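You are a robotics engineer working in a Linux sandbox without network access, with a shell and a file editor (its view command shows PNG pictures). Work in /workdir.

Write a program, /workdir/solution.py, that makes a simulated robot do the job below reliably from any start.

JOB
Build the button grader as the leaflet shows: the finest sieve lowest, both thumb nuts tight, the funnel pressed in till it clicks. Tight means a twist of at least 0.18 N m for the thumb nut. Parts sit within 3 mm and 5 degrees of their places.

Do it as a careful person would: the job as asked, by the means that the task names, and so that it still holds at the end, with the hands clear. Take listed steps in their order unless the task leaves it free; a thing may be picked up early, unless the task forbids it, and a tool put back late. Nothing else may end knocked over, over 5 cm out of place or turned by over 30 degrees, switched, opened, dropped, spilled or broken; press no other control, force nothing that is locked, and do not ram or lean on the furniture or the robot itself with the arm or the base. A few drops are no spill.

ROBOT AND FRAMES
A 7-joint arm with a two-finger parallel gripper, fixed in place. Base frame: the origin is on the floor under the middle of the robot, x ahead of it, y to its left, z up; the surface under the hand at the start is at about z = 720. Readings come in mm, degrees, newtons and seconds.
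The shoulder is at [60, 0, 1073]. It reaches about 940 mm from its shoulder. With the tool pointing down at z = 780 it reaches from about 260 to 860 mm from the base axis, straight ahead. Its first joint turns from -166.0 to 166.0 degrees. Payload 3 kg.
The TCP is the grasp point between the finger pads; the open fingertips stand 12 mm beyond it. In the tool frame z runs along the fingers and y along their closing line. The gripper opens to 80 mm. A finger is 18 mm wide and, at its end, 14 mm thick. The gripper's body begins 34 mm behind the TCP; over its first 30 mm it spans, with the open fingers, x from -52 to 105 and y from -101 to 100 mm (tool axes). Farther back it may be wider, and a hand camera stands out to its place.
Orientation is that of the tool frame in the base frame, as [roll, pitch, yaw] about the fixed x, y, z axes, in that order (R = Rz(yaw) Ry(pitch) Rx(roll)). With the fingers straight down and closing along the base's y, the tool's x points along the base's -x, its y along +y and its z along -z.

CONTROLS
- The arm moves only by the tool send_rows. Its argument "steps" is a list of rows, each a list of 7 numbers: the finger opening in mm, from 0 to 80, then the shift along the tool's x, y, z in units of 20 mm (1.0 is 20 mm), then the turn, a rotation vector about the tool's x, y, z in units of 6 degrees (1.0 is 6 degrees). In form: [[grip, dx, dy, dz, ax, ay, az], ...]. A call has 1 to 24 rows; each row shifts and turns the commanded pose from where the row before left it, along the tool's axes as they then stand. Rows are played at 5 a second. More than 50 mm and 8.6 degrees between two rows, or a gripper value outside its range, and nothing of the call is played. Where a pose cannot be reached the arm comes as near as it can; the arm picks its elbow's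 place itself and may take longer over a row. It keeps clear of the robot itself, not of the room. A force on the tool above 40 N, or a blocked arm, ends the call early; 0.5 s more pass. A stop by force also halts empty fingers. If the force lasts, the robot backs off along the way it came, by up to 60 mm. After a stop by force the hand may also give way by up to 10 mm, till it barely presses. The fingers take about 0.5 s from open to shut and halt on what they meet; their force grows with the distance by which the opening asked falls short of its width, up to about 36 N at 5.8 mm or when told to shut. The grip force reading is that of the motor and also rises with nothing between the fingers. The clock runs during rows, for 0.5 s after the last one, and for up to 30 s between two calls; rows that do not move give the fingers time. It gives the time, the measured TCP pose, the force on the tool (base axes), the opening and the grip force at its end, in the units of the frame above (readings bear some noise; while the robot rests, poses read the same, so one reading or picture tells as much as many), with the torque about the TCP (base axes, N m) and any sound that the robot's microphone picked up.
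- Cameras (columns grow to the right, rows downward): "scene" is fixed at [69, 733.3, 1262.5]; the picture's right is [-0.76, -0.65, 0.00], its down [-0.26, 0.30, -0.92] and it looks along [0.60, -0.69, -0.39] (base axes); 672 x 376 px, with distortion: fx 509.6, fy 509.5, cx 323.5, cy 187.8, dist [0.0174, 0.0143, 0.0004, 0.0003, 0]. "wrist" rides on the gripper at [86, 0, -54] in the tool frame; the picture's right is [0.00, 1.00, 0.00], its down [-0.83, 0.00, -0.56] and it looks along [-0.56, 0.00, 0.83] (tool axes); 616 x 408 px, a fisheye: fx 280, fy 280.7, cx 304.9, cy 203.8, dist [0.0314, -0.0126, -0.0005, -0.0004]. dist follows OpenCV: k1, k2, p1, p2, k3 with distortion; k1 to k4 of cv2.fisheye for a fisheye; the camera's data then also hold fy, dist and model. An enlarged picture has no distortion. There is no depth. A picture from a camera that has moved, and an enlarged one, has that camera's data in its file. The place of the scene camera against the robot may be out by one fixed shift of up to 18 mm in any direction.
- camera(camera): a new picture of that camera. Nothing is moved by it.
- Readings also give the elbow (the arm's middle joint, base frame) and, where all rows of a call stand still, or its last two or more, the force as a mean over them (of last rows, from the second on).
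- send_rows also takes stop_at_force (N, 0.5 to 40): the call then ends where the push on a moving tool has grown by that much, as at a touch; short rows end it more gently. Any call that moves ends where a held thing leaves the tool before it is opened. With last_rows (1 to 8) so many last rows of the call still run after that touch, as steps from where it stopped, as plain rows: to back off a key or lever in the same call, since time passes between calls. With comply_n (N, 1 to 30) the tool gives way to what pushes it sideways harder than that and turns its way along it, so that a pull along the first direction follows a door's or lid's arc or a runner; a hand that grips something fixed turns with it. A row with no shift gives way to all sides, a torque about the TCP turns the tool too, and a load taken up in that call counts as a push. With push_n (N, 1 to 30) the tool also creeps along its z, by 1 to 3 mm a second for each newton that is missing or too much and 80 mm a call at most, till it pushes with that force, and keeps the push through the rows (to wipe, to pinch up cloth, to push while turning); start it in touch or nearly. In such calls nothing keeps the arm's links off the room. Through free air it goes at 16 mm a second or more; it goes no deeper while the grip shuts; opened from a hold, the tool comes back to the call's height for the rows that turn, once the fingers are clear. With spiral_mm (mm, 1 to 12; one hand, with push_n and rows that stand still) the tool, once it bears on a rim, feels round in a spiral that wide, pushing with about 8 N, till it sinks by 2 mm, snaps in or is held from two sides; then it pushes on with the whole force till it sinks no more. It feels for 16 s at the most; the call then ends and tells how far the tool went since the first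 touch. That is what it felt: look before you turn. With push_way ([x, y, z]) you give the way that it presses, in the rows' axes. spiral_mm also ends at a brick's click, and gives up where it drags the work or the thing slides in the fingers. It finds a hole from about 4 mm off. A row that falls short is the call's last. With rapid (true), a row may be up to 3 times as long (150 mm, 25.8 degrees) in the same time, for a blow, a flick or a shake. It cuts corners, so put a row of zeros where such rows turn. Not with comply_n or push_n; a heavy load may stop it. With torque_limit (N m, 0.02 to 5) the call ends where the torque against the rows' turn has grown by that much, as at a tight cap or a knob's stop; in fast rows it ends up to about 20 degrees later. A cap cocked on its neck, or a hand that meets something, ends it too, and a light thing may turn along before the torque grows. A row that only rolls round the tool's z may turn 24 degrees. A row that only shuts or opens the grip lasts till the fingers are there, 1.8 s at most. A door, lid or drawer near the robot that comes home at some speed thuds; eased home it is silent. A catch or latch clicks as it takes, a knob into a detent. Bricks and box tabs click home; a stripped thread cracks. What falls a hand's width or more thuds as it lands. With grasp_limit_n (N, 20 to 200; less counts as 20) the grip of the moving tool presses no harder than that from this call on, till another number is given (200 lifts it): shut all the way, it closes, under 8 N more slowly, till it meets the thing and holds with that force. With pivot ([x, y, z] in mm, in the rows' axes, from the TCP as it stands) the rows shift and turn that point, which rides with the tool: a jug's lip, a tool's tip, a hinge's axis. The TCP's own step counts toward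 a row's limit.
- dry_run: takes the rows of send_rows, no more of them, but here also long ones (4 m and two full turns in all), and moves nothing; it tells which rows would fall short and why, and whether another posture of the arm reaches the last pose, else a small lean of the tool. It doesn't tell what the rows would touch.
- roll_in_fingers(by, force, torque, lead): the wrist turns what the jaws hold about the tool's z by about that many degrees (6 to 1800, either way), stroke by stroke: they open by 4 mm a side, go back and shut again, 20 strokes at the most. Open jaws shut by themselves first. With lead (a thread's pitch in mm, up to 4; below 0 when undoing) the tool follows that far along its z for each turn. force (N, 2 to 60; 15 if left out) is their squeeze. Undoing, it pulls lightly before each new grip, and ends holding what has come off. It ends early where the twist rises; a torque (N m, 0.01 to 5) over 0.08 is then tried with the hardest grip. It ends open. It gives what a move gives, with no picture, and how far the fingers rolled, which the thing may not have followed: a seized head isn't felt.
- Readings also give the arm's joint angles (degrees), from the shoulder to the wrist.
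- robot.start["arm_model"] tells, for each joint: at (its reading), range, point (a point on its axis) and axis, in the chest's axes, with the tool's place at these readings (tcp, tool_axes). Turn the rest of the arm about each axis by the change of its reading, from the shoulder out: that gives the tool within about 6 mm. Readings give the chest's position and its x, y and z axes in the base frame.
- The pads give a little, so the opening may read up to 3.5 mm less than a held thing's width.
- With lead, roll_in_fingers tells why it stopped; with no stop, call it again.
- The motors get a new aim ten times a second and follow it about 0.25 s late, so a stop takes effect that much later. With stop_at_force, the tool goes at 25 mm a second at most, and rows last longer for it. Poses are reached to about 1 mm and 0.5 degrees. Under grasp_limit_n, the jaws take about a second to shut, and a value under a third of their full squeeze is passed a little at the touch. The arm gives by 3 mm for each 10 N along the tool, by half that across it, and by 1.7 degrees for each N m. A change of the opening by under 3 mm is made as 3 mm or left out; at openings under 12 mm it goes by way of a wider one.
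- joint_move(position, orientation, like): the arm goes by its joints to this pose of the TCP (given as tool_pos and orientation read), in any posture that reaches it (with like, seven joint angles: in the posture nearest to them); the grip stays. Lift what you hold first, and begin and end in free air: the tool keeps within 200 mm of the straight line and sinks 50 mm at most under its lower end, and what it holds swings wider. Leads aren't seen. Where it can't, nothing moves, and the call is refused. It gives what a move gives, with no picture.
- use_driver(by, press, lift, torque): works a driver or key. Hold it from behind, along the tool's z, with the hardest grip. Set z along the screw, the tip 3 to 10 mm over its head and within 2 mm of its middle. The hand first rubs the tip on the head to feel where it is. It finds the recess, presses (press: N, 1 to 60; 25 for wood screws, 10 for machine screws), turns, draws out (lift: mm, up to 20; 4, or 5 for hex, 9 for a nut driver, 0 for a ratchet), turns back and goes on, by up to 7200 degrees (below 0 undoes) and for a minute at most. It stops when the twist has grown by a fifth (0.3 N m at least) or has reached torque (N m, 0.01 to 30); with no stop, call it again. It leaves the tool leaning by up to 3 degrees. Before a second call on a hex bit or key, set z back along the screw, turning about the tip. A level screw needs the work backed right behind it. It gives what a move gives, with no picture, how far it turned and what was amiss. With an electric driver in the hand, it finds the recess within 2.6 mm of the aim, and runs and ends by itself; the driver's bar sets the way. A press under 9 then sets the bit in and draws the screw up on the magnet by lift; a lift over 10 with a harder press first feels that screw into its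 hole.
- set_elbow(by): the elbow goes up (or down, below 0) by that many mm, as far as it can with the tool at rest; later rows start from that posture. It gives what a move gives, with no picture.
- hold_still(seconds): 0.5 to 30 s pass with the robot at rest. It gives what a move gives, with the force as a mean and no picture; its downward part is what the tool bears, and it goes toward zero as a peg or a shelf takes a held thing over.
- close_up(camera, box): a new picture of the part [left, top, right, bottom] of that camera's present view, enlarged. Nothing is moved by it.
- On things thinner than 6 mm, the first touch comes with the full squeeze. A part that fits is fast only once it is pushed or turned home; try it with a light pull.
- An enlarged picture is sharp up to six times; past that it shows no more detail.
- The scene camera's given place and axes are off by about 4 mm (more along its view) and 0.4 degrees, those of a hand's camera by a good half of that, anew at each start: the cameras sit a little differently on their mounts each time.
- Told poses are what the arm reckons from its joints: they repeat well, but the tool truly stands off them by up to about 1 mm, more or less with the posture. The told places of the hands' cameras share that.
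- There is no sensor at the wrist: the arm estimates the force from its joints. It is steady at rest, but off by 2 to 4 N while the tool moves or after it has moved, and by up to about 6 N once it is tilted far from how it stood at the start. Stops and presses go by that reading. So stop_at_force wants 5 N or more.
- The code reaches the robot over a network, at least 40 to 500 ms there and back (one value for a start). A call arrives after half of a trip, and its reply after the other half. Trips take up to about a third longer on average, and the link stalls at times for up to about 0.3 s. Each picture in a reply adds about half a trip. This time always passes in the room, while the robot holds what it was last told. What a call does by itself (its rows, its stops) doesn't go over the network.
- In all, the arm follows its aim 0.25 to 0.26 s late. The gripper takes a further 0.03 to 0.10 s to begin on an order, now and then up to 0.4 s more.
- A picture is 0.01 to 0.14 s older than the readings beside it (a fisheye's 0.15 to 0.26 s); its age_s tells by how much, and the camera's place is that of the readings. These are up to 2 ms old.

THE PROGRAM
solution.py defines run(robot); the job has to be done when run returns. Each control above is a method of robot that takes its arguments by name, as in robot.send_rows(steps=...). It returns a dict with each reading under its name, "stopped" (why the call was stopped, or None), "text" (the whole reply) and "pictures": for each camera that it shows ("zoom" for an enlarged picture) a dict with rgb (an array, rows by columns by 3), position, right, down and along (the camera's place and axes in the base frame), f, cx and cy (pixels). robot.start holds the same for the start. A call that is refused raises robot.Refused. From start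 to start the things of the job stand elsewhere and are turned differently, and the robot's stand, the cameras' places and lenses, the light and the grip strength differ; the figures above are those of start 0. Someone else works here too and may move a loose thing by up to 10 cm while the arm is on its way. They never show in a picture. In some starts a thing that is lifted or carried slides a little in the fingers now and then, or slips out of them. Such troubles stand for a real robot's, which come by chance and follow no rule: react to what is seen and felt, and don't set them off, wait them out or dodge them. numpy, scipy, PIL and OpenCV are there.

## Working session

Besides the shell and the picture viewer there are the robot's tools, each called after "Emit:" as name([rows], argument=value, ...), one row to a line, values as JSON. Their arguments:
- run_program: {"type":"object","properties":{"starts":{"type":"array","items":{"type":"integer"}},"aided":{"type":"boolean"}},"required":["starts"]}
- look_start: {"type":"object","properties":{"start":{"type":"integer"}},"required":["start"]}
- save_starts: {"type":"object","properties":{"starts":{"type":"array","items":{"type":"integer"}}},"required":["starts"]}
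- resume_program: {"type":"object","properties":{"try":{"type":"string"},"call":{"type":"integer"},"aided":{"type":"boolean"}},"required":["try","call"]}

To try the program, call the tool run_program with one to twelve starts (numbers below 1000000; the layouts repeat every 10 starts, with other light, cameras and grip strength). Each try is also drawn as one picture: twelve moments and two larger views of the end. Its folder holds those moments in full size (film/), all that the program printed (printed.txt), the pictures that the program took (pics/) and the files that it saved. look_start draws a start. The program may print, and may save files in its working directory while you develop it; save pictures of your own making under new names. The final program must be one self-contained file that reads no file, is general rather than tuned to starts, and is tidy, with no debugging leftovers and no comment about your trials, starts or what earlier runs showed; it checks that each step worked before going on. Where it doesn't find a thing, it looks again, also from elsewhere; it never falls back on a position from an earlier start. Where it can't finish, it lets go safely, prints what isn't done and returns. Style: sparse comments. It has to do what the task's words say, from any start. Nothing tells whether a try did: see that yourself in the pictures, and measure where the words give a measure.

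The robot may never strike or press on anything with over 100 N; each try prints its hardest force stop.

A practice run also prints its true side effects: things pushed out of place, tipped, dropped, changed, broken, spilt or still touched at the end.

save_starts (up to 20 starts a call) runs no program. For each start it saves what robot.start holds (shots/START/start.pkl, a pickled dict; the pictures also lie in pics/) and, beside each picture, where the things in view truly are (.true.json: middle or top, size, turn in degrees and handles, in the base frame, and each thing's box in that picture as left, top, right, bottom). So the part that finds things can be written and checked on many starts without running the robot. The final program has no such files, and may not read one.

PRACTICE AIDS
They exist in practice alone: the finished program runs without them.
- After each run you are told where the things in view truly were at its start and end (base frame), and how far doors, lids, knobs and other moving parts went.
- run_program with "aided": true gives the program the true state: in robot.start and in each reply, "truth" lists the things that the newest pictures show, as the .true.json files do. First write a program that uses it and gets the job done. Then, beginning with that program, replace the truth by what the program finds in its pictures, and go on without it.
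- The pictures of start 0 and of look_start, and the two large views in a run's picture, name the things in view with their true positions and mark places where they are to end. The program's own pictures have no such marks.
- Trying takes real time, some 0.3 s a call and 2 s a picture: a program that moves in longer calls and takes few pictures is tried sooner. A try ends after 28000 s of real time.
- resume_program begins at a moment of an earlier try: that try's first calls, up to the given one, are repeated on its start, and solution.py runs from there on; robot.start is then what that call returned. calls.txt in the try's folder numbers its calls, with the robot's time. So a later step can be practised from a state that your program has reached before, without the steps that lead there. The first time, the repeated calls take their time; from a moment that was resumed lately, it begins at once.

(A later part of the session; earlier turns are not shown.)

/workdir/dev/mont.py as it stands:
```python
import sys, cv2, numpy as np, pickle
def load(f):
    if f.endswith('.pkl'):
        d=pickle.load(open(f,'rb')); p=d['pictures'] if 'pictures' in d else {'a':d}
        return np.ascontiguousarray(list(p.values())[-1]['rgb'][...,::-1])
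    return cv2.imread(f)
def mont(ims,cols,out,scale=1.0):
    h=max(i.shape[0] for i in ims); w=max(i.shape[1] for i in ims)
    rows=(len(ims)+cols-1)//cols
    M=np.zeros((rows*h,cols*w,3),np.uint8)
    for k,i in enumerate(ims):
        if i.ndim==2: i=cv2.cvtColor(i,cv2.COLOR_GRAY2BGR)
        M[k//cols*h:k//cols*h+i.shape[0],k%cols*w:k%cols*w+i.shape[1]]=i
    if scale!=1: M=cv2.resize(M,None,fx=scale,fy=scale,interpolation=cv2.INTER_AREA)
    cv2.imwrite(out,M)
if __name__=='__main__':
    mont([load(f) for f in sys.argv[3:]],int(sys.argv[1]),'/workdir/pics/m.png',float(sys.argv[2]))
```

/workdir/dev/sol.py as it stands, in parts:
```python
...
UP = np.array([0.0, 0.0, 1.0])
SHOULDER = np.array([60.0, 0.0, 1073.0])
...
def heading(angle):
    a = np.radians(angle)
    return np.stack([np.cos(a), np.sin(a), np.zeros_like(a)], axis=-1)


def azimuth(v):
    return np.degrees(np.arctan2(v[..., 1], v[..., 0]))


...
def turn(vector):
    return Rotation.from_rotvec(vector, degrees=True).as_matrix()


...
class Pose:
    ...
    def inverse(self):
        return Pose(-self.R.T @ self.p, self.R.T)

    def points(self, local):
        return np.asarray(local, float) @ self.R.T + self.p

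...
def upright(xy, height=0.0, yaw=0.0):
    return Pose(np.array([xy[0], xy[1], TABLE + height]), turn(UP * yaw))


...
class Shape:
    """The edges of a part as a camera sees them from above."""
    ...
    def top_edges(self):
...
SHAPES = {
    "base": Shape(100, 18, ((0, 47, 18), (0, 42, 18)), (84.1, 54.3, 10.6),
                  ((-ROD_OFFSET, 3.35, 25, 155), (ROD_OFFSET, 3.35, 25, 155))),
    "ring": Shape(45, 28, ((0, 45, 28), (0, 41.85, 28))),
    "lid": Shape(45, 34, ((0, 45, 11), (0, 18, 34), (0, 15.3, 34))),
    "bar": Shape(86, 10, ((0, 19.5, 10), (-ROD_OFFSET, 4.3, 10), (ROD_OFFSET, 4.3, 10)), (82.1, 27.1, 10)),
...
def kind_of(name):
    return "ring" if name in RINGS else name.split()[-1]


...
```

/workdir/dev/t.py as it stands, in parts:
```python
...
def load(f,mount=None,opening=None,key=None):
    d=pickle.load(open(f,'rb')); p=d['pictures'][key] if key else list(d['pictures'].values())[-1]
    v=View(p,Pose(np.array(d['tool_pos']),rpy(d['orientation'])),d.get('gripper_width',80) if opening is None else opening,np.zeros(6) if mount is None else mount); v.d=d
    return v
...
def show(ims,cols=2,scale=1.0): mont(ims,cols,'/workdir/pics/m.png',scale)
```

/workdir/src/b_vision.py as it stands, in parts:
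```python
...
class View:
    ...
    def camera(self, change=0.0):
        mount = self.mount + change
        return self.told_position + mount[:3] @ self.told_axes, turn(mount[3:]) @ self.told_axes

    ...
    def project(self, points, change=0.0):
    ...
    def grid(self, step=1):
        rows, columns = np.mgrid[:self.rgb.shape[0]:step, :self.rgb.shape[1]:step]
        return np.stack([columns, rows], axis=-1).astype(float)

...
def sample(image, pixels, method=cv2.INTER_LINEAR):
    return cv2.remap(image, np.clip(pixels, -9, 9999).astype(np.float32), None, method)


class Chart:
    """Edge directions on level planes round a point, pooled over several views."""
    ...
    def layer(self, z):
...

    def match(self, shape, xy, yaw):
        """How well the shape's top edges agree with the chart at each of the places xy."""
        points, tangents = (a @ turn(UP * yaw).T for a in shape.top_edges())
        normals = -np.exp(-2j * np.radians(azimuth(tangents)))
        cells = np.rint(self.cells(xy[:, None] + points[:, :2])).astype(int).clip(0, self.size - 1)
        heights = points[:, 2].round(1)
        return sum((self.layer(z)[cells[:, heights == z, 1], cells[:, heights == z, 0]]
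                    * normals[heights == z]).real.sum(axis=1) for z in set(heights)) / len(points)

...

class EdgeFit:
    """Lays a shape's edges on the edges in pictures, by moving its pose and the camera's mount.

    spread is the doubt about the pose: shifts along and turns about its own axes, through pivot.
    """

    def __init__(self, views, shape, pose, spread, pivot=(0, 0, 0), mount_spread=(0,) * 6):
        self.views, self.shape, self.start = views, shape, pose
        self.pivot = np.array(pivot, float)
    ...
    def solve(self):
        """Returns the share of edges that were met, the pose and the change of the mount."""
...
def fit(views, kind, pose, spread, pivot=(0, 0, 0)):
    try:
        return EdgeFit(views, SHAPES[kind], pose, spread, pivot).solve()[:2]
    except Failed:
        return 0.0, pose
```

View /workdir/pics/m.png

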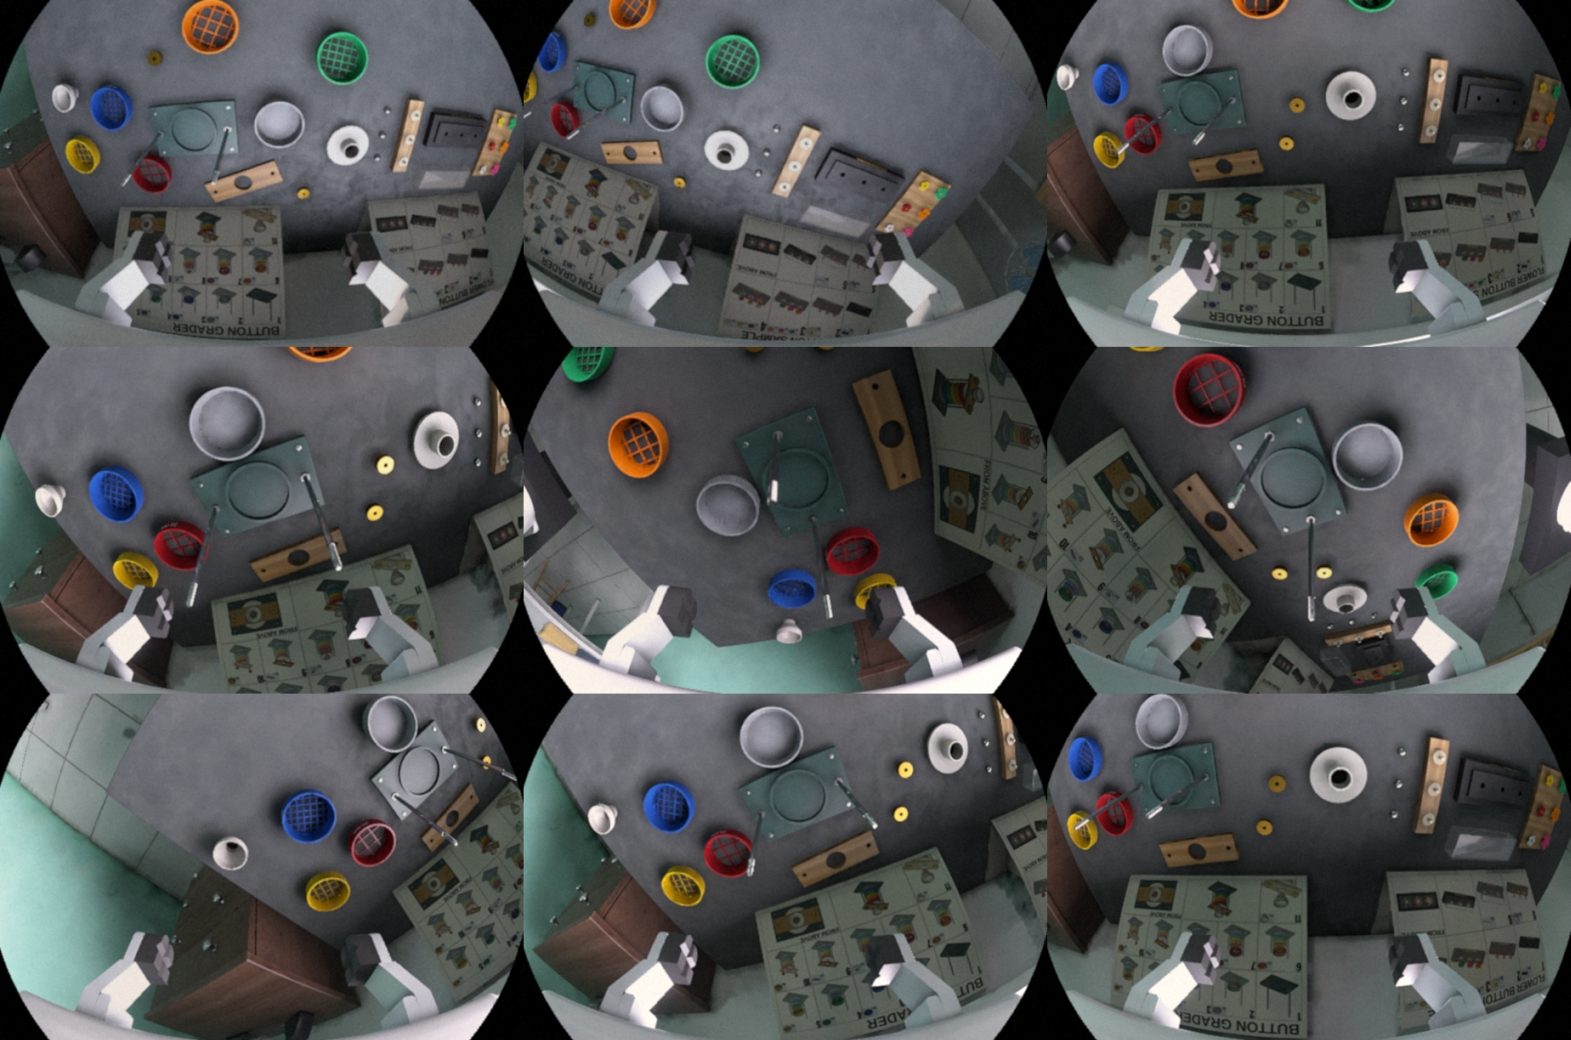

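```bash
cd /workdir; python - <<'E'
s=open('src/b_vision.py').read()
a=s.index("    def match(self, shape, xy, yaw):"); b=s.index("class EdgeFit:")
s=s[:a]+'''    def match(self, points, tangents, xy):
        """How well the edges agree with the chart when shifted to each of the places xy."""
        normals = -np.exp(-2j * np.radians(azimuth(tangents)))
        cells = np.rint(self.cells(xy[:, None] + points[:, :2])).astype(int).clip(0, self.size - 1)
        return (self.layer(points[0, 2])[cells[..., 1], cells[..., 0]] * normals).real.mean(axis=1)

    def roundness(self, radius, z):
        half = int(radius / self.step) + 2
        y, x = np.mgrid[-half:half + 1, -half:half + 1]
        band = np.maximum(0, 1 - abs(np.hypot(x, y) - radius / self.step))
        kernel = band / band.sum() * np.exp(2j * np.arctan2(y, x))
        return sum(cv2.filter2D(np.float32(part(self.layer(z))), -1, np.float32(part(kernel)))
                   for part in (np.real, np.imag)).clip(0.01)

    def find(self, kind, count):
        """The best places for a kind of part on the table, as (score, pose)."""
        shape = SHAPES[kind]
        circles = [(radius, z) for x, radius, z in shape.circles if x == 0]
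        score = np.prod([self.roundness(*circle) for circle in circles], axis=0) ** (1 / len(circles))
        peaks = np.argwhere(score == ndimage.maximum_filter(score, int(circles[0][0] / self.step)))
        peaks = peaks[np.argsort(-score[tuple(peaks.T)])[:count * (6 if shape.slab else 1)]]
        found = []
        for row, column in peaks:
            xy, yaw, value = self.origin + np.array([column, row]) * self.step, 0.0, score[row, column]
            if shape.slab:
                near = xy + np.mgrid[-2:3, -2:3].reshape(2, -1).T * self.step
                outline = Shape(0, 0, (), shape.slab).top_edges()
                table = np.array([self.match(*(a @ R.T for a in outline), near)
                                  for R in turn(np.arange(0, 180, 1.5)[:, None] * UP)])
                i, j = np.unravel_index(table.argmax(), table.shape)
                xy, yaw, value = near[j], 1.5 * i, np.cbrt(value * max(table.max(), 0) ** 2)
            found.append((float(value), upright(xy, 0, yaw)))
        return sorted(found, key=lambda item: -item[0])[:count]


'''+s[b:]
open('src/b_vision.py','w').write(s)
E
cat >> dev/t.py <<'E'
def truth(s):
    T={}
    for f in glob.glob(f'/workdir/shots/{s%10}/pics/*.true.json'):
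        d=json.load(open(f)); L=d if isinstance(d,list) else d.get('things',d)
        for t in L: T[(t['name'],tuple(t['centre']))]=t
    return list(T.values())
def views_of(run,mount=None):
    mount=np.zeros(6) if mount is None else mount
    return [load(f,mount) for f in sorted(glob.glob(f'/workdir/runs/{run}/v*.pkl'))]
E
cat > dev/t1.py <<'E'
from t import *
for s in (0,1,2,3,4,5,6,7,9):
    V=views_of(f'012_start{s}'); t0=time.time()
    c=Chart(V[:2],SHOULDER+650*heading(azimuth(V[0].tool.p+V[1].tool.p-2*SHOULDER)),480,1.5)
    f=c.find('base',3); t1=time.time()
    r=[fit(V[:2],'base',p,(2,2,2,0,0,1.5)) for _,p in f[:3]]
    print(s,[(round(a,2),p.p[:2].round().tolist(),round(p.yaw),round(b,2)) for (a,_),(b,p) in zip(f,r)],round(t1-t0,1),round(time.time()-t1,1))
    if s==7: continue
    t0=time.time()
    b=r[0][1]; sc,b,m=EdgeFit(V[2:8],SHAPES['base'],b,(2.5,2.5,0,0,0,1.5),mount_spread=(2,2,2,.3,.3,.3)).solve()
    print('   ',round(sc,2),b.p,round(b.yaw,2),m,round(time.time()-t0,1))
    pickle.dump((b,m),open(f'cal{s}.pkl','wb'))
E
cd dev; python t1.py
```

```text
0 [(0.65, [697.0, 109.0], 90, 0.71), (0.38, [696.0, -59.0], 91, 0.38), (0.31, [929.0, -80.0], 87, 0.3)] 1.8 0.7
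    0.64 [695.38 107.81 715.52] 89.89 [-1.24 -3.1   0.36  0.18 -0.07 -0.03] 4.5
1 [(0.45, [644.0, -240.0], 90, 0.47), (0.38, [539.0, -243.0], 93, 0.38), (0.28, [895.0, -358.0], 90, 0.28)] 1.7 0.6
    0.6 [ 644.34 -238.78  719.14] 89.89 [ 1.29 -1.36  1.8  -0.01  0.08  0.18] 4.5
2 [(0.58, [642.0, 159.0], 90, 0.67), (0.39, [522.0, 151.0], 88, 0.33), (0.34, [746.0, 318.0], 95, 0.4)] 1.6 0.5
    0.66 [645.4  160.45 721.62] 89.9 [0.09 1.37 1.04 0.26 0.05 0.02] 4.1
3 [(0.49, [693.0, 107.0], 90, 0.58), (0.36, [556.0, 142.0], 179, 0.4), (0.31, [753.0, 271.0], 79, 0.36)] 1.7 0.5
    0.62 [695.79 108.32 719.53] 89.97 [-1.13  2.09 -0.53  0.19 -0.17 -0.18] 3.8
4 [(0.66, [391.0, 640.0], 0, 0.72), (0.3, [231.0, 723.0], 170, 0.44), (0.28, [465.0, 749.0], -1, 0.42)] 1.5 0.6
    0.66 [389.75 645.16 724.57] -0.31 [ 1.63  2.25  0.36  0.2  -0.12  0.03] 6.3
5 [(0.57, [663.0, 321.0], 135, 0.65), (0.32, [575.0, 140.0], 65, 0.34), (0.28, [565.0, 446.0], 112, 0.39)] 1.4 0.4
    0.66 [661.28 321.5  720.02] 134.72 [-0.94 -1.14 -0.91 -0.04 -0.14 -0.18] 4.1
6 [(0.69, [553.0, 420.0], 135, 0.63), (0.33, [876.0, 270.0], 60, 0.39), (0.31, [765.0, 135.0], 45, 0.23)] 1.7 0.5
    0.67 [555.48 427.42 721.03] 135.25 [ 2.89  1.55 -0.9  -0.06 -0.15  0.02] 4.7
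7 [(0.51, [625.0, 355.0], 135, 0.53), (0.35, [504.0, 468.0], 137, 0.34), (0.27, [701.0, 188.0], 91, 0.33)] 2.0 0.5
9 [(0.67, [695.0, 209.0], 90, 0.67), (0.47, [591.0, 202.0], 92, 0.46), (0.34, [947.0, 3.0], 90, 0.31)] 1.9 0.5
    0.66 [693.82 209.25 715.89] 90.08 [-0.76 -1.85  1.59 -0.18 -0.19 -0.13] 4.8
```

```bash
cd /workdir/dev; cat > t2.py <<'E'
from t import *
for s in (0,1,2,3,4,5,6,9):
    m=np.zeros(6); V=views_of(f'012_start{s}',m); b,_=pickle.load(open(f'cal{s}.pkl','rb'))
    if b.p[2]!=720:
        sc,b,dm=EdgeFit(V[2:8],SHAPES['base'],upright(b.p,0,b.yaw),(2.5,2.5,0,0,0,1.5),mount_spread=(2,2,2,.3,.3,.3)).solve()
        pickle.dump((b,dm),open(f'cal{s}.pkl','wb')); print(s,round(sc,2),b.p,round(b.yaw,2),dm)
    m+=pickle.load(open(f'cal{s}.pkl','rb'))[1]
    t0=time.time(); W=[v for v in V if v.fisheye is not None]
    c=Chart(W,b.p,520,1.25); T=truth(s); out=[]
    for kind,n in (('ring',8),('lid',3),('bar',2),('nut',5),('funnel',3)):
        o=kind+':'
        for a,p in c.find(kind,n):
            t=min(T,key=lambda t:np.linalg.norm(np.array(t['centre'][:2])-p.p[:2])); d=np.linalg.norm(np.array(t['centre'][:2])-p.p[:2])
            ok=d<8 and kind_of(t['name'] if 'nut' not in t['name'] else 'a nut')==kind
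            o+=f" {a:.2f}"+(f"[{d:.0f}]" if ok else f"(x {t['name'][:4]} {d:.0f})")
        out.append(o)
    print(s,round(time.time()-t0,1),' | '.join(out))
E
python t2.py
```

```text
0 0.64 [695.36 107.81 720.  ] 89.87 [-1.28 -0.81 -3.25  0.22 -0.07 -0.05]
0 17.1 ring: 0.91[2] 0.86[3] 0.86[3] 0.84[5] 0.84[5] 0.75[5] 0.55(x siev 12) 0.45(x thum 90) | lid: 0.76[5] 0.29(x funn 13) 0.24(x oran 5) | bar: 0.89[3] 0.19(x thum 6) | nut: 0.88[2] 0.80[2] 0.39(x funn 6) 0.38(x siev 170) 0.37(x blue 102) | funnel: 0.88[3] 0.40(x yell 26) 0.37(x oran 14)
1 0.61 [ 644.35 -238.76  720.  ] 89.91 [ 1.31 -0.89  1.08 -0.    0.08  0.18]
1 13.5 ring: 0.89[3] 0.83[3] 0.81[4] 0.78[3] 0.77[5] 0.76[3] 0.62(x siev 5) 0.39(x catc 96) | lid: 0.80[3] 0.30(x funn 19) 0.28(x yell 19) | bar: 0.86[1] 0.24(x butt 62) | nut: 0.88[2] 0.86[2] 0.51(x butt 66) 0.49(x butt 86) 0.47(x butt 130) | funnel: 0.79[3] 0.43(x gree 14) 0.39(x oran 19)
2 0.66 [645.42 160.46 720.  ] 89.92 [0.18 0.63 2.34 0.23 0.07 0.03]
2 15.6 ring: 0.89[1] 0.89[2] 0.88[2] 0.88[1] 0.83[2] 0.80[2] 0.63(x siev 14) 0.46(x thum 109) | lid: 0.71[4] 0.30(x yell 3) 0.30(x oran 11) | bar: 0.91[1] 0.30(x thum 139) | nut: 0.86[1] 0.85[0] 0.38(x thum 155) 0.36(x catc 99) 0.35(x thum 140) | funnel: 0.79[2] 0.39(x siev 21) 0.37(x blue 19)
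3 0.62 [695.78 108.33 720.  ] 89.93 [-1.25  2.37 -0.91  0.19 -0.19 -0.2 ]
3 15.3 ring: 0.91[4] 0.87[3] 0.85[5] 0.82[3] 0.80[5] 0.80[5] 0.60(x siev 13) 0.46(x thum 132) | lid: 0.73[4] 0.25(x yell 20) 0.23(x yell 230) | bar: 0.88[3] 0.27(x siev 196) | nut: 0.86[3] 0.85[2] 0.38(x siev 201) 0.32(x siev 182) 0.31(x oran 106) | funnel: 0.83[4] 0.36(x siev 23) 0.36(x gree 19)
4 0.66 [389.72 645.13 720.  ] -0.27 [ 1.62  0.03  4.16  0.14 -0.13  0.05]
4 15.1 ring: 0.89[2] 0.88[2] 0.86[3] 0.82[3] 0.77[3] 0.76[2] 0.56(x siev 15) 0.47(x thum 113) | lid: 0.78[2] 0.32(x red  19) 0.30(x yell 20) | bar: 0.94[0] 0.34(x gree 168) | nut: 0.81[1] 0.68[1] 0.55(x gree 147) 0.54(x gree 164) 0.51(x siev 161) | funnel: 0.79[2] 0.38(x siev 19) 0.37(x siev 227)
5 0.66 [661.27 321.49 720.  ] 134.72 [-0.96 -1.22 -0.84 -0.03 -0.14 -0.17]
5 15.6 ring: 0.90[2] 0.90[3] 0.87[2] 0.82[3] 0.81[1] 0.79[5] 0.60(x siev 12) 0.44(x clam 128) | lid: 0.74[3] 0.26(x funn 21) 0.25(x yell 21) | bar: 0.87[1] 0.25(x gree 164) | nut: 0.85[0] 0.84[1] 0.51(x gree 170) 0.46(x siev 179) 0.41(x siev 165) | funnel: 0.85[4] 0.37(x siev 249) 0.37(x siev 20)
6 0.67 [555.49 427.44 720.  ] 135.32 [ 2.92  1.06 -0.12 -0.07 -0.16  0.07]
6 15.7 ring: 0.87[4] 0.87[4] 0.86[3] 0.82[3] 0.81[3] 0.78[3] 0.53(x siev 21) 0.48(x thum 81) | lid: 0.74[1] 0.30(x funn 20) 0.28(x yell 22) | bar: 0.88[0] 0.32(x clam 64) | nut: 0.84[2] 0.82[0] 0.36(x thum 122) 0.34(x thum 42) 0.32(x gree 169) | funnel: 0.79[3] 0.40(x yell 30) 0.37(x oran 12)
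9 0.66 [693.78 209.25 720.  ] 90.12 [-0.53 -0.4  -1.72 -0.04 -0.15 -0.1 ]
9 14.3 ring: 0.88[3] 0.86[2] 0.84[4] 0.84[1] 0.82[2] 0.82[5] 0.55(x siev 22) 0.47(x catc 96) | lid: 0.69[1] 0.28(x funn 23) 0.24(x catc 4) | bar: 0.86[2] 0.20(x funn 67) | nut: 0.82[1] 0.77[1] 0.35(x oran 73) 0.34(x blue 86) 0.29(x clam 67) | funnel: 0.80[2] 0.37(x yell 26) 0.34(x siev 277)
```

```bash
cd /workdir; cat >> src/b_vision.py <<'E'


def depth_points(a, b):
    """Points of the room that two nearby views agree on."""
    def local(image):
        return cv2.blur(image, (9, 9))

    def detail(image):
        return image - local(image)

    eye, rays = a.camera()[0], a.rays(a.grid(4))
    first, second = (detail(view.tone.mean(axis=2)) for view in (a, b))
    nearness = np.linspace(1 / 900, 1 / 170, 90)
    agreement = []
    for n in nearness:
        pixels = cv2.resize(b.project(eye + rays / n).astype(np.float32), None, fx=4, fy=4)
        pixels = np.roll(pixels, (-1, -1), (0, 1)) / 2 + np.roll(pixels, (-2, -2), (0, 1)) / 2
        other = sample(second, pixels)
        score = local(first * other) / np.sqrt((local(first ** 2) + 0.5) * (local(other ** 2) + 0.5))
        agreement.append((score * local(a.open * sample(b.open, pixels)))[::4, ::4])
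    agreement = np.array(agreement)
    best, score = agreement.argmax(axis=0), agreement.max(axis=0)
    rivals = np.where(abs(np.arange(len(nearness))[:, None, None] - best) > 4, agreement, -1).max(axis=0)
    sure = (score > 0.75) & (score > rivals + 0.25) & (best > 0) & (best < len(nearness) - 1)
    sure &= abs(best - ndimage.median_filter(best, 3)) <= 1
    before, after = (np.take_along_axis(agreement, (best + k).clip(0, len(nearness) - 1)[None], 0)[0] for k in (-1, 1))
    peak = best + 0.5 * (before - after) / np.minimum(before + after - 2 * score, -1e-3)
    return eye + rays[sure] / np.interp(peak[sure], np.arange(len(nearness)), nearness)[:, None]
E
cd dev; cat > t3.py <<'E'
from t import *
ims=[]
for s in (0,1,3,4,6,9):
    b,m=pickle.load(open(f'cal{s}.pkl','rb')); V=views_of(f'012_start{s}',m); t0=time.time()
    P=np.vstack([depth_points(V[i],V[i+1]) for i in (8,10,12)]); print(s,len(P),time.time()-t0)
    L=b.inverse().points(P)
    if (b.R[:,1]@(b.p-SHOULDER))<0: L[:,:2]*=-1
    im=np.zeros((500,520,3),np.uint8); L=L[np.argsort(L[:,2])]
    col=cv2.applyColorMap(np.clip(L[:,2]*.8+20,0,255).astype(np.uint8)[None],cv2.COLORMAP_TURBO)[0]
    for p,c in zip(L,col): cv2.circle(im,(int(260+p[0]*.4),int(200-p[1]*.4)),1,c.tolist(),-1) if p[1]>-300 else 0
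    for p in L[abs(L[:,0])<100]: cv2.circle(im,(int(60+p[1]),int(490-p[2]*.5)),0,(255,255,255),-1)
    ims.append(im)
show(ims,3,1)
E
python t3.py
```

```text
0 8550 5.766966819763184
1 7540 4.3110902309417725
3 8702 4.446857452392578
4 9006 4.041531085968018
6 8763 4.235949516296387
9 8989 3.977126359939575
```

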